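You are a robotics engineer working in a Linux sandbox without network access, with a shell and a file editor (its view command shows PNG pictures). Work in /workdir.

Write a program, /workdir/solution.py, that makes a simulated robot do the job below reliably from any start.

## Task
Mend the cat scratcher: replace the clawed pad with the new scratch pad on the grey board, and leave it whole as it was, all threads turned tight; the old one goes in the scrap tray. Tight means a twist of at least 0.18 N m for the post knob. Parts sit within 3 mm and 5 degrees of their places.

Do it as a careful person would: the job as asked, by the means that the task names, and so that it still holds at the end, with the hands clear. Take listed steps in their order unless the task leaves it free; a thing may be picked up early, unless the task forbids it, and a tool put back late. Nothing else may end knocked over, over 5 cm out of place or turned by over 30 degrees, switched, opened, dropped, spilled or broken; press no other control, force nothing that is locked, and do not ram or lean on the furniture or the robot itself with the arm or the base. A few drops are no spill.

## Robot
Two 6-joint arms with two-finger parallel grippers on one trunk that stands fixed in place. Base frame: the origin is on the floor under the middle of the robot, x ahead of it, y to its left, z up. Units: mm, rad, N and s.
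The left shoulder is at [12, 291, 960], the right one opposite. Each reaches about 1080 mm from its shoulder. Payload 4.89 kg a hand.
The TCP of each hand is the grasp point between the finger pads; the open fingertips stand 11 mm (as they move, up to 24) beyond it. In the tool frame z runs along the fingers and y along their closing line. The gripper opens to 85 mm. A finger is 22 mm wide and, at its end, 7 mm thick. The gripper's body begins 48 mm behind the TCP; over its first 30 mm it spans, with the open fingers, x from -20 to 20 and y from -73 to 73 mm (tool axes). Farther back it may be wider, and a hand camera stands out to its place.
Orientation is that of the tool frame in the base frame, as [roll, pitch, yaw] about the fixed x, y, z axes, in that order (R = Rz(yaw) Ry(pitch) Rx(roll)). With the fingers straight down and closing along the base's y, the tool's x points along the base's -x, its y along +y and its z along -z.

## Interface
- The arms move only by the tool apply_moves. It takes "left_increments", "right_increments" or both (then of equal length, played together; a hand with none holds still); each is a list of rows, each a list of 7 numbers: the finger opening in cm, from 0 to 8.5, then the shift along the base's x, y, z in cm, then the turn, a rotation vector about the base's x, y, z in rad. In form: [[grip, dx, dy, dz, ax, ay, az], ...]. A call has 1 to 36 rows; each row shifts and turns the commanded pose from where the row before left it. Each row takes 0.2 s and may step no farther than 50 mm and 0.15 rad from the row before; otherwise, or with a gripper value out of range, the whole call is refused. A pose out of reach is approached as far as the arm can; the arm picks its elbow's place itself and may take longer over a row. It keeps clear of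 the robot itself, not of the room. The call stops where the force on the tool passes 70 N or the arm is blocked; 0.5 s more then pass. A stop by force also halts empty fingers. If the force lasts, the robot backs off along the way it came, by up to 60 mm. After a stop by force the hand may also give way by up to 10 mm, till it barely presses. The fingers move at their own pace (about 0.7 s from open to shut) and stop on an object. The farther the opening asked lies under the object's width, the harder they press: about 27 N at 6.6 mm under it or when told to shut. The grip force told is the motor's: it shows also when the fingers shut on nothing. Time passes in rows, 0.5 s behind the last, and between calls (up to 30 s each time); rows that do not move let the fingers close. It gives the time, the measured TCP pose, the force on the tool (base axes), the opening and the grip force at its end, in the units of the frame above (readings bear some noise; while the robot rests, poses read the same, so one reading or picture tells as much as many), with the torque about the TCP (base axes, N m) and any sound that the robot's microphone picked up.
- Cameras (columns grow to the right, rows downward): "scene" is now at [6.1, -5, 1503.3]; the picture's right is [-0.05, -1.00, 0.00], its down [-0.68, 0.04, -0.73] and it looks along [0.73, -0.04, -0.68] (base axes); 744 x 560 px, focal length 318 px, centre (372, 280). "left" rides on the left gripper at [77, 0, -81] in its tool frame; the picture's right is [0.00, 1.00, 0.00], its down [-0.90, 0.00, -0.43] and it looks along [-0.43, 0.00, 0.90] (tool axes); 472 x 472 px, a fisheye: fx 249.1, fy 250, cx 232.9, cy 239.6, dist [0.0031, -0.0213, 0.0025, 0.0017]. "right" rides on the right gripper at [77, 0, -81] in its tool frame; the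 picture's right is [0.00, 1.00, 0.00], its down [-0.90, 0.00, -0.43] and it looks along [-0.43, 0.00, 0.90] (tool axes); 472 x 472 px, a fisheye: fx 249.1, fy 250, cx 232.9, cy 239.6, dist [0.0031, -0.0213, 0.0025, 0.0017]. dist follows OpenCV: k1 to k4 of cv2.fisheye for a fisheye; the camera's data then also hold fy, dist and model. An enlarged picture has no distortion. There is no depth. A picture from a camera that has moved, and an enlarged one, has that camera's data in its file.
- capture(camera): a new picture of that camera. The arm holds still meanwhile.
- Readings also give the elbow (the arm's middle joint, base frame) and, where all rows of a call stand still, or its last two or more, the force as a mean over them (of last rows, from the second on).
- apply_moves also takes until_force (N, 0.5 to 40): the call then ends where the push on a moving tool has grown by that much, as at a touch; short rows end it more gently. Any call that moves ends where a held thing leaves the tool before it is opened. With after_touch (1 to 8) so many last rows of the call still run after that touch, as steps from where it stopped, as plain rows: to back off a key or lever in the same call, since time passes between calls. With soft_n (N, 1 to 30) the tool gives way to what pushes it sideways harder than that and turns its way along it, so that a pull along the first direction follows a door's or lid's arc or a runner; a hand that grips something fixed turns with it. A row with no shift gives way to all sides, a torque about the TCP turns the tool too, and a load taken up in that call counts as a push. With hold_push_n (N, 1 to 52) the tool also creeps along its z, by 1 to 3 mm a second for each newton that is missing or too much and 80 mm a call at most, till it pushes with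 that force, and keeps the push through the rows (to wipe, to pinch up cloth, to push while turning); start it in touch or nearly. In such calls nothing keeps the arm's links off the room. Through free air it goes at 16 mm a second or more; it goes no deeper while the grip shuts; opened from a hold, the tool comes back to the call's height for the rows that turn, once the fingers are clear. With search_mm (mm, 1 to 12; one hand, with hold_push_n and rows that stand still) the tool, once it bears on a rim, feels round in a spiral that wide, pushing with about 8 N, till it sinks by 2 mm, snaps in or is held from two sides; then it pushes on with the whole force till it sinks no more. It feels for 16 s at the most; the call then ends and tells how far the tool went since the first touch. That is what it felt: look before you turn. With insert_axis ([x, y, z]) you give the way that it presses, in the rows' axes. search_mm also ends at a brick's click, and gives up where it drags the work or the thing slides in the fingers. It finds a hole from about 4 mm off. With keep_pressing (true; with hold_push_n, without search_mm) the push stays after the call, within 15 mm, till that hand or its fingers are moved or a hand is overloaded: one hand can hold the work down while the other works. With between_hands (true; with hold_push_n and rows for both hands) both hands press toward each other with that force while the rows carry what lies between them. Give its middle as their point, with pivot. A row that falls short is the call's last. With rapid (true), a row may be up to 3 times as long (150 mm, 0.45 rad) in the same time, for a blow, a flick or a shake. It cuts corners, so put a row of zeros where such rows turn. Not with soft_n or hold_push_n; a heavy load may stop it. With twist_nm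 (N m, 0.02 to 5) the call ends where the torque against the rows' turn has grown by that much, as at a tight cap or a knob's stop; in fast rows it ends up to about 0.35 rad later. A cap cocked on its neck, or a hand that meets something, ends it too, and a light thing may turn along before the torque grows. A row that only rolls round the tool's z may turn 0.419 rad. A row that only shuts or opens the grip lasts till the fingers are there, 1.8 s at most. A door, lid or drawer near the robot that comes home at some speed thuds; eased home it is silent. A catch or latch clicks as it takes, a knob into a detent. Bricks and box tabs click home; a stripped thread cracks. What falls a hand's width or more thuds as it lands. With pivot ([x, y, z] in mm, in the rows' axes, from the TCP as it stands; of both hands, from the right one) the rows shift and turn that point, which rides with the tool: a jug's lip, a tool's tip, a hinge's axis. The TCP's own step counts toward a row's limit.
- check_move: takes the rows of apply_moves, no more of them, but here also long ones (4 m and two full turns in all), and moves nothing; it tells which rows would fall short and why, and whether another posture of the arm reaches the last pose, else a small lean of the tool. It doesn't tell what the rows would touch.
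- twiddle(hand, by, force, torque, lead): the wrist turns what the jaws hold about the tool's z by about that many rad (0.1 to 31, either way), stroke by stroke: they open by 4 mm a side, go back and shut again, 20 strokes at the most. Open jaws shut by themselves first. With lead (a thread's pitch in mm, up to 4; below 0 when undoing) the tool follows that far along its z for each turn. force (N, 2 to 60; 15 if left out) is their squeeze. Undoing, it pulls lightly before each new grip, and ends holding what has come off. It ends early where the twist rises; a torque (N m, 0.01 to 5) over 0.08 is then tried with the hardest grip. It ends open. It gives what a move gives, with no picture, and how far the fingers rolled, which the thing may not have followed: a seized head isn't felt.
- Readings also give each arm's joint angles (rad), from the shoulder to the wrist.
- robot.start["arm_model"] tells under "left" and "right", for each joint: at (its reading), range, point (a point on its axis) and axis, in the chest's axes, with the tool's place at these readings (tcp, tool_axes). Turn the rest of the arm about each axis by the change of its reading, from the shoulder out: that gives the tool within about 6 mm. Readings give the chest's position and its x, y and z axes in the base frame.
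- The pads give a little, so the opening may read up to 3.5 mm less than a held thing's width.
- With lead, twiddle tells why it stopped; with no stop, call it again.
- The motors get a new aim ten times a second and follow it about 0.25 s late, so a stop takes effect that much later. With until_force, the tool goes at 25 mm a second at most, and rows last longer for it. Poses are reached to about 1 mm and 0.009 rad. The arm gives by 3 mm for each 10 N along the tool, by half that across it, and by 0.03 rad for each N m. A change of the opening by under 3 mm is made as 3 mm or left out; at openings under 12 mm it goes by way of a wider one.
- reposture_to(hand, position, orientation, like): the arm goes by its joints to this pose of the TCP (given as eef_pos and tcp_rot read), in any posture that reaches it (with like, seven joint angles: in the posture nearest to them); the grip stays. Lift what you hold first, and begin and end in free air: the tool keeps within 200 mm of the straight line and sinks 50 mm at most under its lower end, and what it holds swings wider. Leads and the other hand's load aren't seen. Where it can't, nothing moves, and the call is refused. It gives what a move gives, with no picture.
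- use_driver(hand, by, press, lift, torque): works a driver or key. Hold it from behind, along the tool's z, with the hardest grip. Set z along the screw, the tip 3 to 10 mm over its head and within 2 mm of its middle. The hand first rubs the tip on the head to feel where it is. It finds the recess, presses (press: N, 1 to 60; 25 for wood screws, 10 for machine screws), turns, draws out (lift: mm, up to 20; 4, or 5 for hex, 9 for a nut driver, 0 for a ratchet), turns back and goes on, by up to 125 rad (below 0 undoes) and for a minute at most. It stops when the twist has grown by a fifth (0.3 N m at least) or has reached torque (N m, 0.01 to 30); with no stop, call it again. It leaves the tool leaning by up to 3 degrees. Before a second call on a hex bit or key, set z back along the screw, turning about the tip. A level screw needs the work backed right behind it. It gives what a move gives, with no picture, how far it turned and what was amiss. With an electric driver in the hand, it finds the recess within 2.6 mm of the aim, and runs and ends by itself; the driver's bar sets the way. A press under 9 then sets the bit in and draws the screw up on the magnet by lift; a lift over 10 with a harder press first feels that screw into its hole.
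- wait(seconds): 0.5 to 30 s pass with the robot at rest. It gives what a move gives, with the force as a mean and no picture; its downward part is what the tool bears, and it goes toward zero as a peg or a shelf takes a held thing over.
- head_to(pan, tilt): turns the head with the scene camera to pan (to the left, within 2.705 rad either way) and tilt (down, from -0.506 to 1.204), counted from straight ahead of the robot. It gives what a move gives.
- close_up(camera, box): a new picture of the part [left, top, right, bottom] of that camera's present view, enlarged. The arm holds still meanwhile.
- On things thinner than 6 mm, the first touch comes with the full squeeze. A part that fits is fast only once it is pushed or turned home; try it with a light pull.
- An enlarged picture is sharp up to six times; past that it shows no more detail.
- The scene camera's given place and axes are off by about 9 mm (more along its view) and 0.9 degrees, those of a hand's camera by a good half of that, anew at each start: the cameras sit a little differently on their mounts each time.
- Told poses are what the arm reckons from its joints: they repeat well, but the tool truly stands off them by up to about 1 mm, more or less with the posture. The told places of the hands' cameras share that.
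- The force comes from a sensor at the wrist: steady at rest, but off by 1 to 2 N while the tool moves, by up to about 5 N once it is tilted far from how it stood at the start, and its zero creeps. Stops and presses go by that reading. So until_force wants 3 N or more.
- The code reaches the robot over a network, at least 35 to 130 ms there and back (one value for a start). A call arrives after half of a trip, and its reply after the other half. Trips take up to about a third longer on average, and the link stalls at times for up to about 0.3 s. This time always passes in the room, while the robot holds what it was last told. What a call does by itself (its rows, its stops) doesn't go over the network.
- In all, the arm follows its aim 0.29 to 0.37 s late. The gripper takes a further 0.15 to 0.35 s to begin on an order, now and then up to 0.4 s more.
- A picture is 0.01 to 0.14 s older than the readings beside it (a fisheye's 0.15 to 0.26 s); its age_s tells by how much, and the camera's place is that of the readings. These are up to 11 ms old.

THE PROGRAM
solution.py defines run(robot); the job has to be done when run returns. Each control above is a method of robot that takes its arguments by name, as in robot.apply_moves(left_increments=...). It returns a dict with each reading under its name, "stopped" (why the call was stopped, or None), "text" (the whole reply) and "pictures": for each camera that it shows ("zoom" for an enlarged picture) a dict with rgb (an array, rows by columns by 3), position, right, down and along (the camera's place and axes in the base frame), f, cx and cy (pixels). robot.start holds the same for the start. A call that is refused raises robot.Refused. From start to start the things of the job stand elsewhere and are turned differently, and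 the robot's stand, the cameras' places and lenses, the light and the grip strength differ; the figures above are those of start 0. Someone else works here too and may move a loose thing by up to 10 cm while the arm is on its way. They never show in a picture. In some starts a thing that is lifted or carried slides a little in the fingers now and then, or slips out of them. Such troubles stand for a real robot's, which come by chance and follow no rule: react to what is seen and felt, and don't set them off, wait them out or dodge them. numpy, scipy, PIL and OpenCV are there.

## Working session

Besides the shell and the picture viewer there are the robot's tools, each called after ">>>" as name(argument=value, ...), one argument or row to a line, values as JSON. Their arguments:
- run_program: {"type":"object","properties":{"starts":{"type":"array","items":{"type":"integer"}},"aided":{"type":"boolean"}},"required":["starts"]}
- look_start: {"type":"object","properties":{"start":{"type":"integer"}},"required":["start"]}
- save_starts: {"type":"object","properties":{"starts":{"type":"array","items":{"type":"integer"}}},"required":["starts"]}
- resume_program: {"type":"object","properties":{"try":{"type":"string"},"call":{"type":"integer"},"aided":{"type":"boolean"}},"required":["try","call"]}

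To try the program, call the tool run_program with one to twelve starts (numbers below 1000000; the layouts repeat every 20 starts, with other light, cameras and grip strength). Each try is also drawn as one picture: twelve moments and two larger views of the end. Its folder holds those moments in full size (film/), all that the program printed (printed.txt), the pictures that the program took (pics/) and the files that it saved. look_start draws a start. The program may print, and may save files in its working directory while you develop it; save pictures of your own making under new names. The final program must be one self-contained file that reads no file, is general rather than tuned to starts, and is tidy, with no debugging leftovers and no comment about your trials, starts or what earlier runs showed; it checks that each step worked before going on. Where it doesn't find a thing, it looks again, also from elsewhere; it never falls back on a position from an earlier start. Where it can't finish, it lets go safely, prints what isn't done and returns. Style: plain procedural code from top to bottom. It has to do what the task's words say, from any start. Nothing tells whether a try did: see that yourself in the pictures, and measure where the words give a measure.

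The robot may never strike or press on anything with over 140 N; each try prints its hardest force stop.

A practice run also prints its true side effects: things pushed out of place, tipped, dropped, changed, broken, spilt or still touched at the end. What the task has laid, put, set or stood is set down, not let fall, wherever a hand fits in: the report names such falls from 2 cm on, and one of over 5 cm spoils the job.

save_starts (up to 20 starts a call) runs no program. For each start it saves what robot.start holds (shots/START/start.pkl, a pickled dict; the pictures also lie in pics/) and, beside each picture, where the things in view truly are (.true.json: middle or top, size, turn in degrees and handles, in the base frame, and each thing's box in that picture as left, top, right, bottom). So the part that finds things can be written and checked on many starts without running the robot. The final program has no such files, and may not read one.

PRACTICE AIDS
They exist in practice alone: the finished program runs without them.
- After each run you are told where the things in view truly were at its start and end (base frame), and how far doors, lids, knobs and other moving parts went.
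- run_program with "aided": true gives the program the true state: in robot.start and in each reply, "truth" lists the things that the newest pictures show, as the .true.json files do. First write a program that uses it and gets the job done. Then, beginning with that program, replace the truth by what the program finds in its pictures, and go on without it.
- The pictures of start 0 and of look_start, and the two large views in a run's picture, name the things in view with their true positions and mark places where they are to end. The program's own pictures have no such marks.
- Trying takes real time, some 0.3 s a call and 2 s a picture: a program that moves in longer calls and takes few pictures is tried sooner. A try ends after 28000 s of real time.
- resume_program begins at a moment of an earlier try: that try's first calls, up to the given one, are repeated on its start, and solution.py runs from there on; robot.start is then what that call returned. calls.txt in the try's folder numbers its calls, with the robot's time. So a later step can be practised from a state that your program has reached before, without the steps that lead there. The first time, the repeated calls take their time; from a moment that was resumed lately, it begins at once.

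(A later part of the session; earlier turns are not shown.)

```bash
cd /workdir && sed -n 428,945p core.py
```

```text
def look(camera, point=None, radius=None):
    """A picture from the corrected camera; with point and radius, an enlarged one of that part."""
    if point is None:
        picture = job.robot.capture(camera=camera)["pictures"][camera]
        job.whole[camera] = view_of(picture)
    else:
        whole = job.whole[camera]
        if camera in SIDE:
            position, turn = hand_pose(camera)
            whole.eye, whole.axes = position + turn.apply(job.mount[camera][0]), turn.apply(job.mount[camera][1])
        centre = project(corrected(whole, job.error[camera]), point)
        size = whole.focal[0] * np.arctan(radius / np.linalg.norm(point - whole.eye))
        centre = np.clip(centre, size, np.array(whole.rgb.shape[1::-1]) - 1 - size)
        box = [int(v) for v in (*(centre - size), *(centre + size))]
        picture = job.robot.close_up(camera=camera, box=box)["pictures"]["zoom"]
    return corrected(view_of(picture), job.error[camera])


# ---------------------------------------------------------------- finding things

def sight_cap(hand):
    """Sights the knob from several sides. Returns the views, each with the seat as it showed it."""
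    job.opening[hand] = 85
    yaw = easy_yaw(hand, job.post)
    fly(hand, within_reach(hand, job.post + about_z(yaw).apply([-40, 0, 140])), about_z(yaw))
    seat = spot_cap(look(hand))
    if seat is None:
        raise Retry("the knob is not in the hand camera's view")
    sightings = []
    for shift, roll in [(None, 0), (70, 0), (-70, 0), (0, -2.2), (0, 2.2), (0, 0)]:
        if shift is not None:
            move(hand, within_reach(hand, seat + about_z(yaw).apply([0, shift, 75])), about_z(yaw + roll))
        view = look(hand, seat + 10 * UP, 60)
        seen = spot_cap(view)
        if seen is not None:
            sightings.append((view, seen))
    return sightings


def solve_camera(sightings, height, height_error):
    """The camera's mounting error and the seat's place that make the sightings agree.
    A sighting that will not agree, as when a finger hides part of the knob, is left out."""
    def misses(x):
        rows = [x[:3] / 20, x[3:6] / 0.03, [0.3 * (x[8] - height) / height_error]]
        for view, seat in sightings:
            true = corrected(view, x[:6])
            seen = view.axes @ (seat - view.eye)
            miss = true.axes @ (x[6:] - true.eye) - seen
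            rows.append(miss - 0.6 * seen * (miss @ seen) / (seen @ seen))
        return np.concatenate(rows)

    sightings = list(sightings)
    while len(sightings) >= 4:
        result = least_squares(misses, np.r_[np.zeros(6), sightings[-1][1]])
        left = np.linalg.norm(result.fun[7:].reshape(-1, 3), axis=1)
        if left.max() < 1.5:
            return result.x[:6], result.x[6:]
        sightings.pop(np.argmax(left))
    raise Retry("the sightings of the knob disagree")


def survey():
    """Finds the scratcher, sets the cameras right on its knob and maps the table."""
    job.error = {camera: np.zeros(6) for camera in job.whole}
    for hand in SIDE:
        go_home(hand)
    for pan, tilt in [(0, 0.75), (0.3, 0.6), (-0.3, 0.6), (0, 1.0)]:
        job.reading = job.robot.head_to(pan=pan, tilt=tilt)
        scene = look("scene")
        seat = spot_cap(scene)
        seat = None if seat is None else spot_cap(look("scene", seat, 90))
        if seat is not None:
            break
    else:
        raise Retry("the scratcher is not in view")
    job.post, job.clear = seat, seat[2] + 90
    other, main = sorted(SIDE, key=lambda hand: spare_reach(hand, seat))
    sightings = {hand: sight_cap(hand) for hand in (other, main)}

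    # The pictures leave the height open, so the shut fingers feel for the knob's top.
    post = solve_camera(sightings[main], seat[2], 20)[1]
    touch = post + (job.knob.height + SHUT_FINGERTIPS) * UP
    move(main, touch + 25 * UP)
    set_fingers(main, 0)
    if not move(main, touch - 25 * UP, step=1.5, until_force=4):
        raise Retry("the fingers did not meet the knob")
    height = hand_pose(main)[0][2] - job.knob.height - SHUT_FINGERTIPS
    job.clear, job.table = height + 64, height - SEAT_HEIGHT
    move_to_height(main, job.clear + 5)
    for hand in (other, main):
        job.error[hand], job.post = solve_camera(sightings[hand], height, 0.3)
    job.main = main
    job.error["scene"][:3] = scene.axes @ (job.post - seat)
    scene = corrected(scene, job.error["scene"])
    map_bare_table(scene)
    for thing in (job.tray, job.new):
        seek(scene, thing, job.post, 600)


def refit(view, thing, guess):
    """Fits a thing that lies loose near guess."""
    lean = 0.1 if thing.shape is PAD_SHAPE else 0.01
    leeway = [15, 15, 5, 0.15 * (not thing.is_round), lean, lean]
    pose, support = fit_twice(view, thing.shape, guess, leeway, 12, thing.roughness)
    if thing.roughness > 1:  # A rough outline tells the thing's distance badly.
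        level = upright([*pose[:2], guess[2]], pose[3])
        pose = fit_twice(view, thing.shape, level, [15, 15, 0.2, 0.15, 0, 0], 12, thing.roughness)[0]
    return pose, support


def seek(view, thing, centre, radius):
    """Looks for a loose thing in a view, and notes the best match, the nearer to where it was the better."""
    others = [t for t in job.things if t is not thing and t.shape is thing.shape and t.pose is not None]
    guesses = likely_poses(view, thing, np.r_[centre[:2], job.table + 3], radius)
    if thing.pose is not None and apart(thing.pose, centre) < radius:
        guesses.append(upright([*thing.pose[:2], job.table + 3], thing.pose[3]))
    matches = []
    for rank, guess in enumerate(guesses):
        pose, support = refit(view, thing, guess)
        lies_free = -15 < pose[2] - job.table < 45 and apart(pose, job.post) > 70
        near = max(spare_reach(hand, pose[:3] + 120 * UP) for hand in SIDE) > -35
        if support > 0.72 and lies_free and near and all(apart(pose, other.pose) > 30 for other in others):
            strayed = 0 if thing.pose is None else apart(pose, thing.pose)
            matches.append((pose, support - 0.02 * rank - strayed / 2000))
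    if matches:
        thing.pose, thing.on_post = best_fit(matches)[0], False
    return bool(matches)


def locate(thing):
    """Looks for a loose thing: where it was last, then with the head, then all round the scratcher."""
    ring = [job.post + about_z(angle).apply([250, 0, 0]) for angle in (2, -2, 1, -1, 3.1)]
    for spot in ([] if thing.pose is None else [thing.pose]) + [None] + ring:
        if spot is None:
            go_home(job.hand)
            found = (seek(look("scene"), thing, job.post, 600)
                     and seek(look("scene", thing.pose[:3], 200), thing, thing.pose, 50))
        else:
            above = np.r_[spot[:2], job.clear]
            hand = max(SIDE, key=lambda h: min(spare_reach(h, above), 0) + (h == job.hand))
            job.opening[hand] = 85
            fly(hand, within_reach(hand, above), about_z(easy_yaw(hand, above)))
            found = seek(look(hand), thing, spot, 300)
        if found:
            return
    raise GiveUp(f"the {thing.name} is nowhere to be seen")


def sight_stud(hand):
    """Notes where the bare stud stands. Returns whether it was seen near where it was."""
    view = look(hand, job.post + 7 * UP, 30)
    guesses = [job.post + [x, y, 0] for x in (0, -6, 6) for y in (0, -6, 6)]
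    pose, support = best_fit([fit(view, STUD_SHAPE, upright(guess), [5, 5, 0, 0, 0, 0], 3) for guess in guesses])
    if support > 0.55:
        job.post = pose[:3]
    return support > 0.55


def find_post(hand):
    """Finds the stud again from above when the scratcher has been moved."""
    base = new_thing("base", [(solid([(BASE_RADIUS, 0), (BASE_RADIUS, 30)]), "tan")], roughness=4)
    base.radius, base.half = BASE_RADIUS, np.zeros(2)
    for side in (140, -140, 0):
        yaw = easy_yaw(hand, job.post)
        fly(hand, within_reach(hand, job.post + about_z(yaw).apply([40, side, 120])), about_z(yaw))
        view, before = look(hand), job.post
        for guess in likely_poses(view, base, np.r_[before[:2], job.table], 160)[:2]:
            job.post = np.r_[fit(view, base.shape, guess, [20, 20, 0, 0, 0, 0], 25, 4)[0][:2], before[2]]
            if sight_stud(hand):
                return
        job.post = before
    raise GiveUp("the post is nowhere to be seen")


def fit_on_post(view, thing, height, yaws):
    """Fits a thing that sits on the post at that height, from each of the yaws."""
    leeway = [0.5, 0.5, 0, 0.3, 0, 0] if not thing.is_round else [2, 2, 2, 0, 0, 0]
    return best_fit([fit(view, thing.shape[:1], upright([*job.post[:2], height], yaw), leeway, 9,
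                         1.5 * thing.roughness) for yaw in yaws])


def study_post(hand, thing):
    """Looks whether a thing is uppermost on the post, and notes its pose if so. Returns the view."""
    job.opening[hand] = 85
    for _ in range(3):
        yaw = easy_yaw(hand, job.post) if thing.pose is None else grip_yaw(hand, thing, thing.pose)[0]
        above = np.r_[job.post[:2], job.clear] + about_z(yaw).apply(thing.grip * [1, 0, 0])
        fly(hand, within_reach(hand, above), about_z(yaw))
        if thing is not job.knob and not sight_stud(hand):
            find_post(hand)
            continue
        view = look(hand)
        pose, support = fit_on_post(view, thing, thing.seat, [0] if thing.is_round else np.arange(12) * np.pi / 12)
        as_noted = thing.on_post and not thing.is_round and abs(wrap(pose[3] - thing.pose[3], np.pi)) < 0.1
        thing.on_post = support > (0.3 if as_noted else 0.45)
        if not thing.on_post:
            return view
        thing.pose = pose
        if thing.is_round or abs(wrap(pose[3] - yaw, np.pi)) < 0.1:
            return view
    raise Retry(f"the {thing.name} could not be seen squarely")


def yaw_beneath(view, pad):
    """The yaw of the pad that crosses under this one."""
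    rough = new_thing("pad", PAD_SHAPE, roughness=3)
    return fit_on_post(view, rough, pad.seat - pad.height, pad.pose[3] + np.radians([60, 75, 90, 105, 120]))[0][3]


# ---------------------------------------------------------------- moving things

def room_at(points, but):
    """Level distance of points from the scratcher's base and from the loose things but one."""
    gaps = [gap_to(points, t, t.pose) for t in job.things if t is not but and t.pose is not None and not t.on_post]
    return np.min([apart(points, job.post) - BASE_RADIUS] + gaps, axis=0)


def grip_yaw(hand, thing, pose):
    """The best yaw for a hand that holds a thing at pose, and the reach it then has to spare."""
    middle = easy_yaw(hand, pose)
    yaws = middle + (np.linspace(-2.6, 2.6, 21) if thing.is_round else wrap(pose[3] - middle + np.array([0, np.pi])))
    options = []
    for yaw in yaws[np.abs(yaws - middle) < ROLL_RANGE - 0.1]:
        tcp = upright(pose[:3] + about_z(yaw).apply(thing.grip), yaw)
        on_post = apart(pose, job.post) < 15
        spare = spare_reach(hand, np.r_[tcp[:2], job.clear if on_post else tcp[2] + 100])
        merit = min(spare, 25) - 3 * abs(yaw - middle)
        if not on_post:
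            fingers = placed([[0, side * (thing.radius + 15), 0] for side in (-1, 1)], tcp)
            camera_and_body = placed([[-90, 0, 0], [0, 60, 0], [0, -60, 0]], tcp)
            merit += min(room_at(fingers, thing).min(), 20) + min(apart(camera_and_body, job.post).min(), 115)
        options.append((merit, yaw, spare))
    return max(options)[1:]


def reaches(hand, thing, pose):
    return grip_yaw(hand, thing, pose)[1] > 8


def choose_hand(thing, poses):
    """Sets where a thing is to be held, and returns a hand that then reaches it at all these poses."""
    deep = any(apart(pose, job.post) < 15 for pose in poses) and job.post[2] - thing.seat > 55
    for thing.grip[0] in thing.offsets:
        if deep and thing.grip[0] == 0:
            continue  # The stud would meet the gripper's body.
        for hand in sorted(SIDE, key=lambda hand: hand != job.main):
            if all(reaches(hand, thing, pose) for pose in poses):
                return hand
    return None


def handy_cells(hands):
    """Which points of the table's map lie beside or before the scratcher, within reach of all these hands."""
    handy = job.grid[..., 0] < job.post[0] + 70
    for hand in hands:
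        stretch = apart(job.grid, shoulder(hand))
        handy &= (stretch > 450) & (stretch < spare_reach(hand, np.r_[shoulder(hand)[:2], job.clear]) - 10)
    return handy


def choose_spot(thing, hands):
    """A bare spot for a thing that all these hands must reach; else None."""
    def least_along(room, reach):
        shifts = [np.rint(about_z(yaw).apply([k * reach / 4, 0, 0])[:2]).astype(int) for k in (-1, 0, 1)]
        return np.min([np.roll(room, shift, (0, 1)) for shift in shifts], axis=0)

    room = np.min([room_at(job.grid, thing)] + [gap_to(job.grid, job.new, pose) for pose in job.kept_free], axis=0)
    handy, options = handy_cells(hands), []
    for yaw in [0] if thing.is_round else np.arange(12) * np.pi / 12:
        for_fingers = least_along(room, thing.half[0]) - thing.radius - FINGER_ROOM
        on_table = least_along(job.room, thing.half[0] / 2) - thing.radius
        merit = np.minimum(np.minimum(for_fingers, on_table), 25) - apart(job.grid, job.post) / 25
        merit[~handy | (for_fingers < -10) | (on_table < 2)] = -np.inf
        cell = np.unravel_index(np.argmax(merit), merit.shape)
        options.append((upright(job.grid[cell], yaw), merit[cell]))
    spot, merit = best_fit(options)
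    return None if np.isinf(merit) else spot


def parking_spot(hand, thing):
    """A bare spot, else the place where the thing last lay, else a spot that was to be kept free; else None."""
    spot = choose_spot(thing, [hand])
    if spot is None and thing.lay_at is not None:
        spine = placed(np.outer([-1, 0, 1], [thing.half[0], 0, 0]), thing.lay_at)
        if room_at(spine, thing).min() > thing.radius + 5 and reaches(hand, thing, thing.lay_at):
            spot, thing.lay_at = thing.lay_at, None
    if spot is None:
        job.kept_free = []
        spot = choose_spot(thing, [hand])
    return spot


def take(hand, thing):
    """Grips a thing and lifts it clear."""
    for _ in range(4):
        before = thing.pose
        if thing.on_post:
            study_post(hand, thing)
            seen = thing.on_post
        else:
            yaw = grip_yaw(hand, thing, before)[0]
            job.opening[hand] = 85
            fly(hand, before[:3] + about_z(yaw).apply(thing.grip) + 85 * UP, about_z(yaw))
            seen = seek(look(hand), thing, before, 130)
        if not seen or not reaches(hand, thing, thing.pose):
            raise Retry(f"the {thing.name} is not where it was")
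        if apart(before, thing.pose) < 8 and (thing.is_round or abs(wrap(before[3] - thing.pose[3], np.pi)) < 0.1):
            break
    else:
        raise Retry(f"the {thing.name} does not keep its place")

    if thing.on_post or not thing.is_round:
        yaw = grip_yaw(hand, thing, thing.pose)[0]
    turn = about_z(yaw)
    end = np.sign(np.cos(yaw - thing.pose[3]))
    grip_point = placed(thing.grip * [end, 1, 1], thing.pose)
    job.opening[hand] = 2 * thing.radius + 18
    settle_at(hand, np.r_[grip_point[:2], max(grip_point[2] + 45, hand_pose(hand)[0][2] * thing.on_post)], turn)
    blocked = move_to_height(hand, grip_point[2], step=5, until_force=6)
    move(hand, hand_pose(hand)[0] + 3 * UP if blocked else grip_point, turn)
    leeway = [5, 5, 2, 0.1 * (not thing.is_round), 0, 0]
    pose, support = fit_twice(look(hand), thing.shape[:1], thing.pose, leeway, 6, 1.5 * thing.roughness)
    if blocked or support < 0.45 or apart(pose, thing.pose) > 3 + 2 * thing.roughness:
        if blocked:
            thing.offsets.append(thing.offsets.pop(0))
        raise Retry(f"the fingers did not get round the {thing.name}")
    set_fingers(hand, 2 * thing.radius - GENTLE)
    if job.reading[hand + "_gripper_force"] < 15.5:
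        set_fingers(hand, job.opening[hand] - 3)
    job.held = thing
    if thing.on_post:
        lift_off_post(hand)
    else:
        thing.lay_at = upright(thing.pose[:3], thing.pose[3])
        move_to_height(hand, grip_point[2] + 50, step=15)


def lift_off_post(hand):
    """Draws the held thing up off the post; if it jams, it is put back and let go."""
    thing, height = job.held, hand_pose(hand)[0][2]
    if move_to_height(hand, job.clear, step=4, until_force=6):
        move_to_height(hand, height, step=4, until_force=5)
        let_go(hand)
        raise Retry(f"the {thing.name} sticks on the post")


def pose_in_hand(hand):
    """The pose of the held thing in the hand's own axes; it may have slid since it was gripped."""
    thing = job.held
    position, turn = hand_pose(hand)
    view = look(hand, position - 10 * UP, 48) if thing.is_round else look(hand)
    view.eye, view.axes = turn.inv().apply(view.eye - position), turn.inv().apply(view.axes)

    def behind_fingers(points):
        return (points[:, 0] > -13) & (np.abs(points[:, 1]) > thing.radius - 9) | (points[:, 0] > 50)

    # The fingers hide the knob's sides, so its outline does not tell its pitch, and its height badly.
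    as_gripped = upright(-thing.grip)
    leeway = [8, 1, 3, 0.03 * (not thing.is_round), 0, 0.1 * (thing is not job.knob)]
    pose, support = fit_twice(view, thing.shape, as_gripped, leeway, 8, thing.roughness, behind_fingers)
    if thing is job.knob:
        level, borne_out = fit(view, thing.shape, as_gripped, [4, 1, 0, 0, 0, 0], 4, 1.5, behind_fingers)
        if borne_out > support - 0.12:
            pose, support = level, borne_out
    if support < 0.7:
        pitches = (0,) if thing is job.knob else (0, -0.25, 0.25, -0.55, 0.55)
        guesses = [[*Rotation.from_rotvec([0, pitch, 0]).apply(slide - thing.grip), 0, 0, pitch]
                   for pitch in pitches for slide in ([0, 0, 0], [-10, 0, 0], [10, 0, 0], [0, 0, -10])]
        other, more = best_fit([fit(view, thing.shape, guess, leeway, 8, thing.roughness, behind_fingers)
                                for guess in guesses])
        if more > support + 0.05:
            pose, support = other, more
    return pose if support > 0.4 else as_gripped


def hand_pose_for(goal, yaw, in_hand):
    """The pose of a hand that brings the thing it holds upright to the goal."""
    turn = about_z(yaw) * turn_of(in_hand).inv()
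    return goal[:3] - turn.apply(in_hand[:3]), turn


def let_go(hand):
    opening, job.held = 2 * job.held.radius + 18, None
    set_fingers(hand, opening)


def lower_onto(hand, goal, yaw):
    """Sets the held thing down from just over the goal. Returns whether it came to rest there."""
    thing = job.held
    position, turn = hand_pose_for(goal, yaw, pose_in_hand(hand))
    above = np.r_[position[:2], hand_pose(hand)[0][2]]
    move(hand, above, turn)
    touched = move(hand, position - 12 * UP, step=3, until_force=7)
    if not touched or hand_pose(hand)[0][2] > position[2] + 8:
        move(hand, above)
        return False
    let_go(hand)
    thing.pose, thing.on_post = upright(goal[:3], yaw), False
    job.opening[hand] = 2 * thing.radius + 18
    move_to_height(hand, position[2] + 85, step=20)
    if not seek(look(hand), thing, goal, 60):
        raise Retry(f"the {thing.name} is not where it was put")
    return True


def park(hand, spot=None):
    """Sets the held thing down on the table for the time being."""
    thing = job.held
    for _ in range(4):
        spot = parking_spot(hand, thing) if spot is None else spot
        if spot is None:
            break
        yaw = grip_yaw(hand, thing, spot)[0]
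        fly(hand, spot[:3] + about_z(yaw).apply(thing.grip) + 35 * UP, about_z(yaw))
        if lower_onto(hand, spot, yaw):
            return
        job.kept_free.append(spot)
        spot = None
    raise GiveUp(f"the {thing.name} cannot be set down")


def unload(hand):
    """Lowers the held thing where there is most room till it rests, and lets go."""
    thing = job.held
    room = np.minimum(job.room, room_at(job.grid, thing)) * handy_cells([hand])
    spot = job.grid[np.unravel_index(np.argmax(room), room.shape)]
    turn = about_z(easy_yaw(hand, spot))
    fly(hand, within_reach(hand, spot + turn.apply(thing.grip) + 70 * UP), turn)
    move_to_height(hand, job.table + thing.grip[2] - 5, step=4, until_force=7)
    let_go(hand)


def scrap(hand):
    """Lays the held pad in the scrap tray."""
    pad, tray = job.held, job.tray
    for side in (1, -1, 1, -1):
        yaw = grip_yaw(hand, pad, tray.pose)[0]
        aside = about_z(yaw).apply([0, 190, 0])
        aside *= side * np.sign(aside[:2] @ (job.post - tray.pose[:3])[:2])
        fly(hand, within_reach(hand, np.r_[tray.pose[:2], job.clear] + aside), about_z(yaw))
        if not seek(look(hand), tray, tray.pose, 160):
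            continue
        goal = upright([*tray.pose[:2], job.table + 4], tray.pose[3])
        yaw = grip_yaw(hand, pad, goal)[0]
        fly(hand, goal[:3] + about_z(yaw).apply(pad.grip) + 55 * UP, about_z(yaw))
        pose, support = refit(look(hand), tray, tray.pose)
        if support > 0.4 and apart(pose, goal) < 10 and lower_onto(hand, goal, yaw):
            if not seek(look(hand), tray, goal, 60) or apart(tray.pose, pad.pose) > 25:
                raise Retry("the clawed pad does not lie in the tray")
            return
    park(hand)
    locate(tray)
    raise Retry("the tray is not where it was")


def feel_onto_post(hand, seated, turn):
    """Lowers the held thing over the post till the hand is at seated, trying round about wherever
    it meets the post's end. Returns whether it went down."""
    thing = job.held
    is_knob = thing is job.knob
    travel = job.post[2] + STUD_LENGTH * is_knob - thing.seat
    rim, spacing = seated[2] + travel, 1.5 if is_knob else 2.3
    ring = [about_z(k * np.pi / 3).apply([spacing, 0, 0]) for k in (0, 3, 1, 4, 2, 5)]
    settle_at(hand, np.r_[seated[:2], rim + 8 + STUD_LENGTH * (not is_knob)], turn)
    if apart(hand_pose(hand)[0], seated) > 1.5:
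        return False
    move_to_height(hand, rim + 5, step=3, until_force=3.5)
    if hand_pose(hand)[0][2] > rim + 8:
        return False
    for shift in [0 * UP] + ring:
        move(hand, np.r_[(seated + shift)[:2], rim + 5], turn)
        move_to_height(hand, rim - 10, step=1, until_force=3.5)
        if hand_pose(hand)[0][2] < rim - min(7, travel - 3.5):
            break
        move_to_height(hand, rim + 5)
    else:
        return False
    for _ in range(2):
        if hand_pose(hand)[0][2] > seated[2] + 3.5:
            move_to_height(hand, seated[2] - 6, step=3, until_force=6)
    return hand_pose(hand)[0][2] < seated[2] + 12


def put_on_post(hand):
    """Lowers the held thing over the post onto its seat and checks how it sits."""
    thing = job.held
    for _ in range(3):
        yaw = grip_yaw(hand, thing, upright(job.post, thing.yaw))[0]
        above = np.r_[job.post[:2], job.clear] + about_z(yaw).apply([0 if thing.is_round else 35, 0, 0])
        sides = [above + about_z(yaw).apply([0, side * (55 if thing.is_round else 80), 0]) for side in (-1, 1)]
        fly(hand, within_reach(hand, max(sides, key=lambda side: spare_reach(hand, side))), about_z(yaw))
        if not sight_stud(hand):
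            find_post(hand)
            continue
        seat, in_hand = np.r_[job.post[:2], thing.seat], pose_in_hand(hand)
        if abs(in_hand[5]) > 0.15:
            park(hand)
            raise Retry(f"the {thing.name} has swung in the fingers")
        position, turn = hand_pose_for(seat, yaw, in_hand)
        move(hand, np.r_[position[:2], max(job.clear, position[2] + job.post[2] + 30 - thing.seat)], turn)
        if feel_onto_post(hand, *hand_pose_for(seat, yaw, pose_in_hand(hand))):
            break
        lift_off_post(hand)
    else:
        park(hand)
        raise Retry(f"the {thing.name} does not go onto the post")
    let_go(hand)
    thing.pose, thing.on_post = upright([*job.post[:2], thing.seat], yaw), True
    move_to_height(hand, job.clear, step=20)
    view = study_post(hand, thing)
    if not thing.on_post:
        raise Retry(f"the {thing.name} is not on the post")
    if not thing.is_round:
        follow_scratcher(yaw_beneath(view, thing) - thing.beneath)
        if abs(wrap(thing.pose[3] - thing.yaw, np.pi)) > np.radians(2):
            raise Retry(f"the {thing.name} sits askew")
```

>>> run_program(
  starts=[500,502,503,504,506,508,509,510,507,511,505,516],
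)

```text
start 500: the program ran to its end; ended at 710 s after 451 calls; force stops 0; side effects: none; picture: runs/033_start500/film.png
truly, at the start (base frame, mm): scratcher base middle [728.0, -63.0, 844.0], turned -88.0 degrees; scratch pad middle [728.0, -63.0, 785.0], turned -148.0 degrees; scratch pad middle [728.0, -63.0, 815.0], turned -58.0 degrees; scratch pad middle [728.0, -63.0, 845.0], turned -148.0 degrees; scratch pad middle [838.0, -358.0, 761.0], turned -72.0 degrees; scratch pad middle [728.0, -63.0, 905.0], turned -158.0 degrees; post collar middle [728.0, -63.0, 927.0], turned -88.0 degrees; post knob middle [728.0, -63.0, 949.0], turned -88.0 degrees; clawed pad middle [728.0, -63.0, 875.0], turned -68.0 degrees; scrap top [744.0, 232.0, 744.0], turned -102.0 degrees; grey board middle [795.0, -380.0, 743.0], turned -105.0 degrees
truly, at the end (base frame, mm): scratcher base middle [731.0, -65.0, 844.0], turned -86.0 degrees; scratch pad middle [730.0, -65.0, 785.0], turned -146.0 degrees; scratch pad middle [730.0, -65.0, 815.0], turned -56.0 degrees; scratch pad middle [730.0, -65.0, 845.0], turned -146.0 degrees; scratch pad middle [730.0, -65.0, 875.0], turned -66.0 degrees; scratch pad middle [731.0, -66.0, 905.0], turned -157.0 degrees; post collar middle [730.0, -65.0, 927.0], turned -108.0 degrees; post knob middle [731.0, -65.0, 949.0], turned 132.0 degrees; clawed pad middle [744.0, 231.0, 759.0], turned 168.0 degrees; scrap top [744.0, 232.0, 744.0], turned -102.0 degrees
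Trying again: the collar left the fingers.
The scratcher is mended.

start 502: the program ran to its end; ended at 709 s after 431 calls; force stops 0; side effects: none; picture: runs/033_start502/film.png
truly, at the start (base frame, mm): scratcher base middle [737.0, 68.0, 844.0], turned -103.0 degrees; scratch pad middle [737.0, 68.0, 785.0], turned -163.0 degrees; scratch pad middle [737.0, 68.0, 815.0], turned -73.0 degrees; scratch pad middle [737.0, 68.0, 845.0], turned -163.0 degrees; scratch pad middle [783.0, -283.0, 761.0], turned 179.0 degrees; scratch pad middle [737.0, 68.0, 905.0], turned -173.0 degrees; post collar middle [737.0, 68.0, 927.0], turned -103.0 degrees; post knob middle [737.0, 68.0, 949.0], turned -103.0 degrees; clawed pad middle [737.0, 68.0, 875.0], turned -83.0 degrees; scrap top [828.0, 316.0, 744.0], turned -112.0 degrees
truly, at the end (base frame, mm): scratcher base middle [740.0, 68.0, 844.0], turned -104.0 degrees; scratch pad middle [740.0, 68.0, 785.0], turned -164.0 degrees; scratch pad middle [740.0, 68.0, 815.0], turned -74.0 degrees; scratch pad middle [740.0, 68.0, 845.0], turned -164.0 degrees; scratch pad middle [739.0, 68.0, 875.0], turned -84.0 degrees; scratch pad middle [740.0, 69.0, 905.0], turned -174.0 degrees; post collar middle [740.0, 68.0, 927.0], turned -103.0 degrees; post knob middle [740.0, 68.0, 949.0], turned 114.0 degrees; clawed pad middle [828.0, 315.0, 759.0], turned -23.0 degrees; scrap top [828.0, 316.0, 744.0], turned -112.0 degrees
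truly, parts that move: gift box right front ear turns from 90 (shut) to 0 (open) degrees: 0 at the start, 0 to 0 on the way, 0 at the end
The scratcher is mended.

start 503: the program ran to its end; ended at 750 s after 456 calls; force stops 0; side effects: none; picture: runs/033_start503/film.png
truly, at the start (base frame, mm): scratcher base middle [791.0, -93.0, 844.0], turned -99.0 degrees; scratch pad middle [791.0, -93.0, 785.0], turned -159.0 degrees; scratch pad middle [791.0, -93.0, 815.0], turned -69.0 degrees; scratch pad middle [791.0, -93.0, 845.0], turned -159.0 degrees; scratch pad middle [788.0, -384.0, 761.0], turned -35.0 degrees; scratch pad middle [791.0, -93.0, 905.0], turned -169.0 degrees; post collar middle [791.0, -93.0, 927.0], turned -99.0 degrees; post knob middle [791.0, -93.0, 949.0], turned -99.0 degrees; clawed pad middle [791.0, -93.0, 875.0], turned -79.0 degrees; scrap top [840.0, 189.0, 744.0], turned -80.0 degrees
truly, at the end (base frame, mm): scratcher base middle [791.0, -93.0, 844.0], turned -99.0 degrees; scratch pad middle [791.0, -93.0, 785.0], turned -159.0 degrees; scratch pad middle [791.0, -93.0, 815.0], turned -69.0 degrees; scratch pad middle [791.0, -93.0, 845.0], turned -159.0 degrees; scratch pad middle [790.0, -93.0, 875.0], turned 101.0 degrees; scratch pad middle [791.0, -94.0, 905.0], turned -169.0 degrees; post collar middle [791.0, -93.0, 927.0], turned -92.0 degrees; post knob middle [791.0, -93.0, 949.0], turned 117.0 degrees; clawed pad middle [839.0, 185.0, 759.0], turned -170.0 degrees; scrap top [841.0, 189.0, 744.0], turned -80.0 degrees
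truly, parts that move: gift box right front ear turns from 90 (shut) to 0 (open) degrees: 0 at the start, 0 to 0 on the way, 0 at the end
The scratcher is mended.

start 504: the program ran to its end; ended at 749 s after 459 calls; force stops 0; side effects: none; picture: runs/033_start504/film.png
truly, at the start (base frame, mm): scratcher base middle [765.0, 42.0, 844.0], turned -115.0 degrees; scratch pad middle [765.0, 42.0, 785.0], turned -175.0 degrees; scratch pad middle [765.0, 42.0, 815.0], turned -85.0 degrees; scratch pad middle [765.0, 42.0, 845.0], turned -175.0 degrees; scratch pad middle [672.0, -302.0, 761.0], turned 35.0 degrees; scratch pad middle [765.0, 42.0, 905.0], turned 175.0 degrees; post collar middle [765.0, 42.0, 927.0], turned -115.0 degrees; post knob middle [765.0, 42.0, 949.0], turned -115.0 degrees; clawed pad middle [765.0, 42.0, 875.0], turned -95.0 degrees; scrap top [789.0, 291.0, 744.0], turned -77.0 degrees
truly, at the end (base frame, mm): scratcher base middle [767.0, 40.0, 844.0], turned -113.0 degrees; scratch pad middle [767.0, 40.0, 785.0], turned -173.0 degrees; scratch pad middle [767.0, 40.0, 815.0], turned -83.0 degrees; scratch pad middle [767.0, 40.0, 845.0], turned -173.0 degrees; scratch pad middle [767.0, 39.0, 875.0], turned -93.0 degrees; scratch pad middle [766.0, 40.0, 905.0], turned 176.0 degrees; post collar middle [767.0, 39.0, 927.0], turned -111.0 degrees; post knob middle [767.0, 40.0, 949.0], turned 98.0 degrees; clawed pad middle [790.0, 289.0, 759.0], turned 12.0 degrees; scrap top [789.0, 291.0, 744.0], turned -77.0 degrees
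Trying again: the fingers did not get round the collar.
The scratcher is mended.

start 506: the program ran to its end; ended at 757 s after 452 calls; force stops 0; side effects: none; picture: runs/033_start506/film.png
truly, at the start (base frame, mm): scratcher base middle [778.0, -50.0, 844.0], turned -67.0 degrees; scratch pad middle [778.0, -50.0, 785.0], turned -127.0 degrees; scratch pad middle [778.0, -50.0, 815.0], turned -37.0 degrees; scratch pad middle [778.0, -50.0, 845.0], turned -127.0 degrees; scratch pad middle [781.0, -371.0, 761.0], turned -150.0 degrees; scratch pad middle [778.0, -50.0, 905.0], turned -137.0 degrees; post collar middle [778.0, -50.0, 927.0], turned -67.0 degrees; post knob middle [778.0, -50.0, 949.0], turned -67.0 degrees; clawed pad middle [778.0, -50.0, 875.0], turned -47.0 degrees; scrap top [725.0, 252.0, 744.0], turned -87.0 degrees; scrap tray middle [725.0, 252.0, 757.0], turned -87.0 degrees
truly, at the end (base frame, mm): scratcher base middle [778.0, -49.0, 844.0], turned -67.0 degrees; scratch pad middle [778.0, -49.0, 785.0], turned -127.0 degrees; scratch pad middle [778.0, -49.0, 815.0], turned -37.0 degrees; scratch pad middle [778.0, -49.0, 845.0], turned -127.0 degrees; scratch pad middle [779.0, -50.0, 875.0], turned 135.0 degrees; scratch pad middle [779.0, -49.0, 905.0], turned -136.0 degrees; post collar middle [777.0, -49.0, 927.0], turned -65.0 degrees; post knob middle [778.0, -49.0, 949.0], turned 83.0 degrees; clawed pad middle [719.0, 252.0, 759.0], turned 2.0 degrees; scrap top [725.0, 252.0, 744.0], turned -87.0 degrees
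truly, parts that move: gift box right front ear turns from 90 (shut) to 0 (open) degrees: 0 at the start, 0 to 0 on the way, 0 at the end
The scratcher is mended.

start 508: the program ran to its end; ended at 730 s after 448 calls; force stops 0; side effects: none; picture: runs/033_start508/film.png
truly, at the start (base frame, mm): scratcher base middle [747.0, -11.0, 844.0], turned -46.0 degrees; scratch pad middle [747.0, -11.0, 785.0], turned -106.0 degrees; scratch pad middle [747.0, -11.0, 815.0], turned -16.0 degrees; scratch pad middle [747.0, -11.0, 845.0], turned -106.0 degrees; scratch pad middle [676.0, -289.0, 761.0], turned 111.0 degrees; scratch pad middle [747.0, -11.0, 905.0], turned -116.0 degrees; post collar middle [747.0, -11.0, 927.0], turned -46.0 degrees; post knob middle [747.0, -11.0, 949.0], turned -46.0 degrees; clawed pad middle [747.0, -11.0, 875.0], turned -26.0 degrees; scrap top [770.0, 328.0, 744.0], turned -89.0 degrees
truly, at the end (base frame, mm): scratcher base middle [747.0, -11.0, 844.0], turned -46.0 degrees; scratch pad middle [747.0, -11.0, 785.0], turned -106.0 degrees; scratch pad middle [747.0, -11.0, 815.0], turned -16.0 degrees; scratch pad middle [747.0, -11.0, 845.0], turned -106.0 degrees; scratch pad middle [746.0, -11.0, 875.0], turned 156.0 degrees; scratch pad middle [747.0, -10.0, 905.0], turned -116.0 degrees; post collar middle [747.0, -11.0, 927.0], turned -48.0 degrees; post knob middle [747.0, -11.0, 949.0], turned 172.0 degrees; clawed pad middle [770.0, 330.0, 759.0], turned -2.0 degrees; scrap top [770.0, 328.0, 744.0], turned -89.0 degrees
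The scratcher is mended.

start 509: the program ran to its end; ended at 763 s after 441 calls; force stops 0; side effects: none; picture: runs/033_start509/film.png
truly, at the start (base frame, mm): scratcher base middle [796.0, -74.0, 844.0], turned -119.0 degrees; scratch pad middle [796.0, -74.0, 785.0], turned -179.0 degrees; scratch pad middle [796.0, -74.0, 815.0], turned -89.0 degrees; scratch pad middle [796.0, -74.0, 845.0], turned -179.0 degrees; scratch pad middle [767.0, -378.0, 761.0], turned 88.0 degrees; scratch pad middle [796.0, -74.0, 905.0], turned 171.0 degrees; post collar middle [796.0, -74.0, 927.0], turned -119.0 degrees; post knob middle [796.0, -74.0, 949.0], turned -119.0 degrees; clawed pad middle [796.0, -74.0, 875.0], turned -99.0 degrees; scrap top [819.0, 283.0, 744.0], turned -70.0 degrees
truly, at the end (base frame, mm): scratcher base middle [796.0, -74.0, 844.0], turned -119.0 degrees; scratch pad middle [796.0, -74.0, 785.0], turned -179.0 degrees; scratch pad middle [796.0, -74.0, 815.0], turned -89.0 degrees; scratch pad middle [796.0, -74.0, 845.0], turned -180.0 degrees; scratch pad middle [796.0, -74.0, 875.0], turned -98.0 degrees; scratch pad middle [797.0, -74.0, 905.0], turned 171.0 degrees; post collar middle [796.0, -74.0, 927.0], turned -119.0 degrees; post knob middle [796.0, -74.0, 949.0], turned 63.0 degrees; clawed pad middle [819.0, 282.0, 759.0], turned -160.0 degrees; scrap top [820.0, 283.0, 744.0], turned -70.0 degrees
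truly, parts that move: gift box left front ear turns from 90 (shut) to 0 (open) degrees: -0 at the start, -0 to -0 on the way, -0 at the end
The scratcher is mended.

start 510: the program ran to its end; ended at 672 s after 416 calls; force stops 0; side effects: none; picture: runs/033_start510/film.png
truly, at the start (base frame, mm): scratcher base middle [712.0, -51.0, 844.0], turned -74.0 degrees; scratch pad middle [712.0, -51.0, 785.0], turned -134.0 degrees; scratch pad middle [712.0, -51.0, 815.0], turned -44.0 degrees; scratch pad middle [712.0, -51.0, 845.0], turned -134.0 degrees; scratch pad middle [832.0, -305.0, 761.0], turned 1.0 degrees; scratch pad middle [712.0, -51.0, 905.0], turned -144.0 degrees; post collar middle [712.0, -51.0, 927.0], turned -74.0 degrees; post knob middle [712.0, -51.0, 949.0], turned -74.0 degrees; clawed pad middle [712.0, -51.0, 875.0], turned -54.0 degrees; scrap top [780.0, 244.0, 744.0], turned -93.0 degrees
truly, at the end (base frame, mm): scratcher base middle [711.0, -51.0, 844.0], turned -74.0 degrees; scratch pad middle [710.0, -51.0, 785.0], turned -134.0 degrees; scratch pad middle [710.0, -51.0, 815.0], turned -44.0 degrees; scratch pad middle [710.0, -51.0, 845.0], turned -134.0 degrees; scratch pad middle [711.0, -51.0, 875.0], turned -53.0 degrees; scratch pad middle [710.0, -51.0, 905.0], turned -145.0 degrees; post collar middle [710.0, -52.0, 927.0], turned -75.0 degrees; post knob middle [711.0, -51.0, 949.0], turned 166.0 degrees; clawed pad middle [780.0, 243.0, 759.0], turned -2.0 degrees; scrap top [780.0, 243.0, 744.0], turned -93.0 degrees
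truly, parts that move: gift box left front ear turns from 90 (shut) to 0 (open) degrees: -0 at the start, -0 to -0 on the way, -0 at the end
The scratcher is mended.

start 507: the program ran to its end; ended at 714 s after 440 calls; force stops 0; side effects: none; picture: runs/033_start507/film.png
truly, at the start (base frame, mm): scratcher base middle [806.0, -33.0, 844.0], turned -113.0 degrees; scratch pad middle [806.0, -33.0, 785.0], turned -173.0 degrees; scratch pad middle [806.0, -33.0, 815.0], turned -83.0 degrees; scratch pad middle [806.0, -33.0, 845.0], turned -173.0 degrees; scratch pad middle [865.0, -353.0, 761.0], turned -132.0 degrees; scratch pad middle [806.0, -33.0, 905.0], turned 177.0 degrees; post collar middle [806.0, -33.0, 927.0], turned -113.0 degrees; post knob middle [806.0, -33.0, 949.0], turned -113.0 degrees; clawed pad middle [806.0, -33.0, 875.0], turned -93.0 degrees; scrap top [797.0, 218.0, 744.0], turned -80.0 degrees
truly, at the end (base frame, mm): scratcher base middle [806.0, -34.0, 844.0], turned -113.0 degrees; scratch pad middle [807.0, -34.0, 785.0], turned -173.0 degrees; scratch pad middle [807.0, -34.0, 815.0], turned -83.0 degrees; scratch pad middle [807.0, -34.0, 845.0], turned -173.0 degrees; scratch pad middle [807.0, -33.0, 875.0], turned -91.0 degrees; scratch pad middle [807.0, -34.0, 905.0], turned 174.0 degrees; post collar middle [807.0, -34.0, 927.0], turned -117.0 degrees; post knob middle [806.0, -34.0, 949.0], turned 99.0 degrees; clawed pad middle [796.0, 216.0, 759.0], turned -170.0 degrees; scrap top [797.0, 217.0, 744.0], turned -80.0 degrees
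truly, parts that move: gift box right front ear turns from 90 (shut) to 0 (open) degrees: 0 at the start, 0 to 0 on the way, 0 at the end; gift box front wall turns from 90 (shut) to 0 (open) degrees: -0 at the start, -0 to -0 on the way, -0 at the end
The scratcher is mended.

start 511: the program ran to its end; ended at 759 s after 446 calls; force stops 0; side effects: none; picture: runs/033_start511/film.png
truly, at the start (base frame, mm): scratcher base middle [831.0, 54.0, 844.0], turned -103.0 degrees; scratch pad middle [831.0, 54.0, 785.0], turned -163.0 degrees; scratch pad middle [831.0, 54.0, 815.0], turned -73.0 degrees; scratch pad middle [831.0, 54.0, 845.0], turned -163.0 degrees; scratch pad middle [797.0, -292.0, 761.0], turned -144.0 degrees; scratch pad middle [831.0, 54.0, 905.0], turned -173.0 degrees; post collar middle [831.0, 54.0, 927.0], turned -103.0 degrees; post knob middle [831.0, 54.0, 949.0], turned -103.0 degrees; clawed pad middle [831.0, 54.0, 875.0], turned -83.0 degrees; scrap top [834.0, 339.0, 744.0], turned -60.0 degrees
truly, at the end (base frame, mm): scratcher base middle [831.0, 54.0, 844.0], turned -103.0 degrees; scratch pad middle [832.0, 54.0, 785.0], turned -163.0 degrees; scratch pad middle [832.0, 54.0, 815.0], turned -73.0 degrees; scratch pad middle [832.0, 54.0, 845.0], turned -163.0 degrees; scratch pad middle [832.0, 54.0, 875.0], turned -83.0 degrees; scratch pad middle [831.0, 54.0, 905.0], turned -173.0 degrees; post collar middle [830.0, 55.0, 927.0], turned -103.0 degrees; post knob middle [831.0, 54.0, 949.0], turned 80.0 degrees; clawed pad middle [834.0, 340.0, 759.0], turned -150.0 degrees; scrap top [835.0, 339.0, 744.0], turned -60.0 degrees
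The scratcher is mended.

start 505: the program ran to its end; ended at 718 s after 441 calls; force stops 0; side effects: none; picture: runs/033_start505/film.png
truly, at the start (base frame, mm): scratcher base middle [839.0, -136.0, 844.0], turned -87.0 degrees; scratch pad middle [839.0, -136.0, 785.0], turned -147.0 degrees; scratch pad middle [839.0, -136.0, 815.0], turned -57.0 degrees; scratch pad middle [839.0, -136.0, 845.0], turned -147.0 degrees; scratch pad middle [731.0, -379.0, 761.0], turned -135.0 degrees; scratch pad middle [839.0, -136.0, 905.0], turned -157.0 degrees; post collar middle [839.0, -136.0, 927.0], turned -87.0 degrees; post knob middle [839.0, -136.0, 949.0], turned -87.0 degrees; clawed pad middle [839.0, -136.0, 875.0], turned -67.0 degrees; scrap top [825.0, 287.0, 744.0], turned -125.0 degrees
truly, at the end (base frame, mm): scratcher base middle [839.0, -136.0, 844.0], turned -87.0 degrees; scratch pad middle [838.0, -136.0, 785.0], turned -147.0 degrees; scratch pad middle [838.0, -136.0, 815.0], turned -57.0 degrees; scratch pad middle [838.0, -136.0, 845.0], turned -147.0 degrees; scratch pad middle [838.0, -136.0, 875.0], turned 114.0 degrees; scratch pad middle [838.0, -135.0, 905.0], turned -157.0 degrees; post collar middle [839.0, -136.0, 927.0], turned -94.0 degrees; post knob middle [839.0, -136.0, 949.0], turned 137.0 degrees; clawed pad middle [822.0, 286.0, 759.0], turned -37.0 degrees; scrap top [825.0, 287.0, 744.0], turned -125.0 degrees
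truly, parts that move: gift box left front ear turns from 90 (shut) to 0 (open) degrees: -0 at the start, -0 to -0 on the way, -0 at the end; gift box front wall turns from 90 (shut) to 0 (open) degrees: -0 at the start, -0 to -0 on the way, -0 at the end
The scratcher is mended.

start 516: the program ran to its end; ended at 774 s after 457 calls; force stops 0; side effects: none; picture: runs/033_start516/film.png
truly, at the start (base frame, mm): scratcher base middle [765.0, 17.0, 844.0], turned -114.0 degrees; scratch pad middle [765.0, 17.0, 785.0], turned -174.0 degrees; scratch pad middle [765.0, 17.0, 815.0], turned -84.0 degrees; scratch pad middle [765.0, 17.0, 845.0], turned -174.0 degrees; scratch pad middle [780.0, -274.0, 761.0], turned -9.0 degrees; scratch pad middle [765.0, 17.0, 905.0], turned 176.0 degrees; post collar middle [765.0, 17.0, 927.0], turned -114.0 degrees; post knob middle [765.0, 17.0, 949.0], turned -114.0 degrees; clawed pad middle [765.0, 17.0, 875.0], turned -94.0 degrees; scrap top [787.0, 329.0, 744.0], turned -114.0 degrees; scrap tray middle [787.0, 329.0, 757.0], turned -114.0 degrees
truly, at the end (base frame, mm): scratcher base middle [768.0, 16.0, 844.0], turned -117.0 degrees; scratch pad middle [768.0, 16.0, 785.0], turned -177.0 degrees; scratch pad middle [768.0, 16.0, 815.0], turned -87.0 degrees; scratch pad middle [768.0, 16.0, 845.0], turned -177.0 degrees; scratch pad middle [768.0, 17.0, 875.0], turned 84.0 degrees; scratch pad middle [767.0, 16.0, 905.0], turned 173.0 degrees; post collar middle [767.0, 16.0, 927.0], turned -117.0 degrees; post knob middle [768.0, 16.0, 949.0], turned 101.0 degrees; clawed pad middle [785.0, 328.0, 759.0], turned -25.0 degrees; scrap top [787.0, 329.0, 744.0], turned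 -114.0 degrees
truly, parts that move: gift box left front ear turns from 90 (shut) to 0 (open) degrees: -0 at the start, -0 to -0 on the way, -0 at the end
Trying again: the fingers did not get round the good pad.
The scratcher is mended.
```

View /workdir/runs/033_start500/film.png

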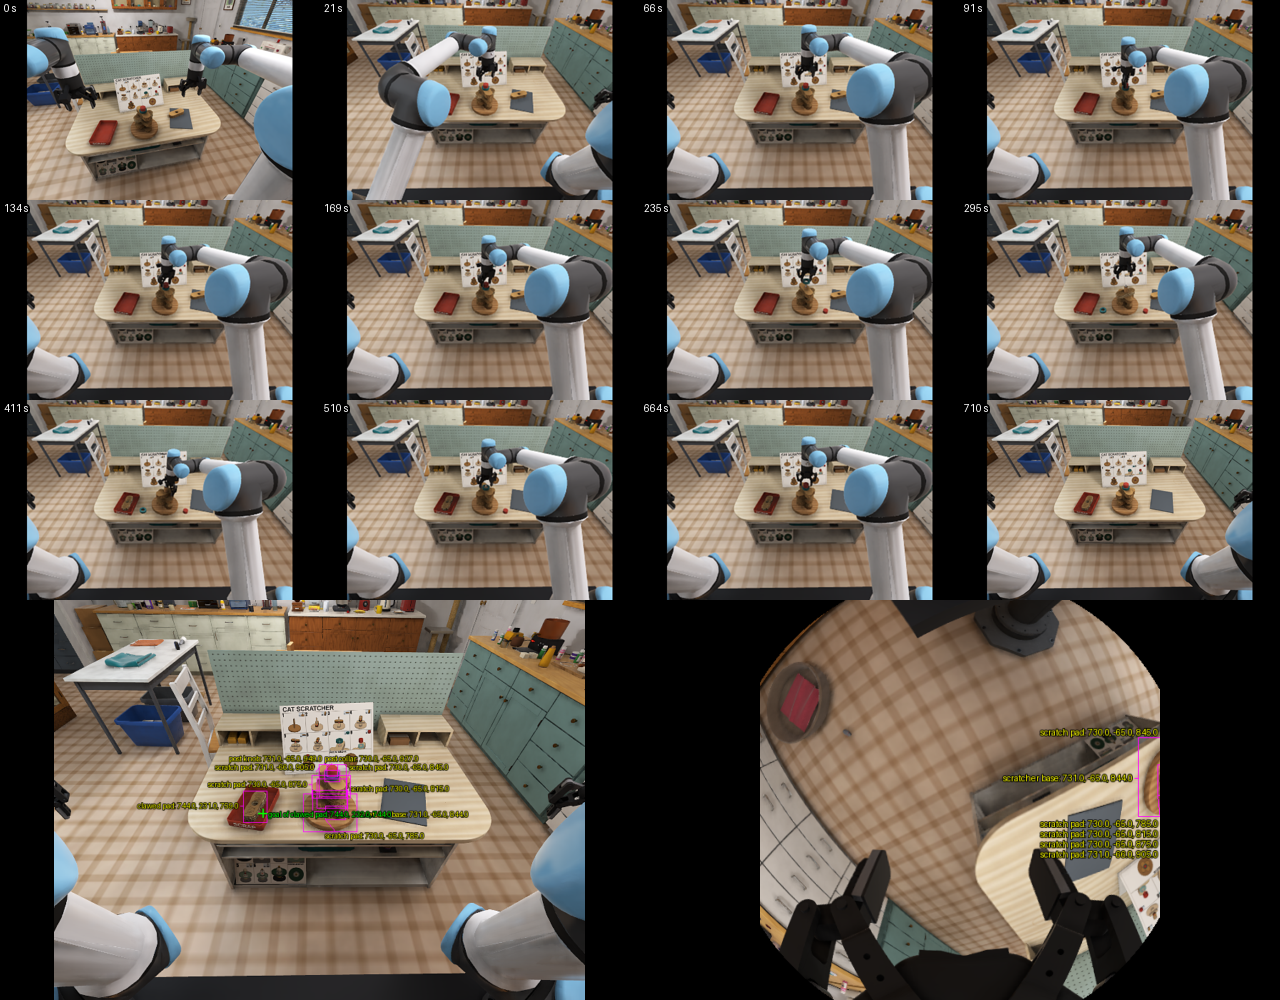

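```bash
cd /workdir && cmp solution.py runs/033_start500/solution.py && cmp solution.py runs/026_start412/solution.py && echo same && python -m pyflakes solution.py; grep -n "open(\|pickle\|truth\|np.load\|imread" solution.py; for d in runs/026_* runs/033_*; do echo "$(basename $d): $(tr '\n' ' ' < $d/printed.txt)"; done
```

```text
same
026_start412: Trying again: the new pad has swung in the fingers. Trying again: the fingers did not get round the collar. The scratcher is mended. 
026_start413: The scratcher is mended. 
026_start414: The scratcher is mended. 
026_start415: The scratcher is mended. 
026_start416: The scratcher is mended. 
026_start417: The scratcher is mended. 
026_start418: The scratcher is mended. 
026_start419: Trying again: the fingers did not get round the good pad. The scratcher is mended. 
026_start421: Trying again: the fingers did not get round the post knob. The scratcher is mended. 
026_start425: The scratcher is mended. 
026_start427: Trying again: the fingers did not get round the collar. The scratcher is mended. 
026_start431: Trying again: the new pad left the fingers. Trying again: the fingers did not get round the new pad. The scratcher is mended. 
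033_start500: Trying again: the collar left the fingers. The scratcher is mended. 
033_start502: The scratcher is mended. 
033_start503: The scratcher is mended. 
033_start504: Trying again: the fingers did not get round the collar. The scratcher is mended. 
033_start505: The scratcher is mended. 
033_start506: The scratcher is mended. 
033_start507: The scratcher is mended. 
033_start508: The scratcher is mended. 
033_start509: The scratcher is mended. 
033_start510: The scratcher is mended. 
033_start511: The scratcher is mended. 
033_start516: Trying again: the fingers did not get round the good pad. The scratcher is mended. 
python3.13: No module named pyflakes
```

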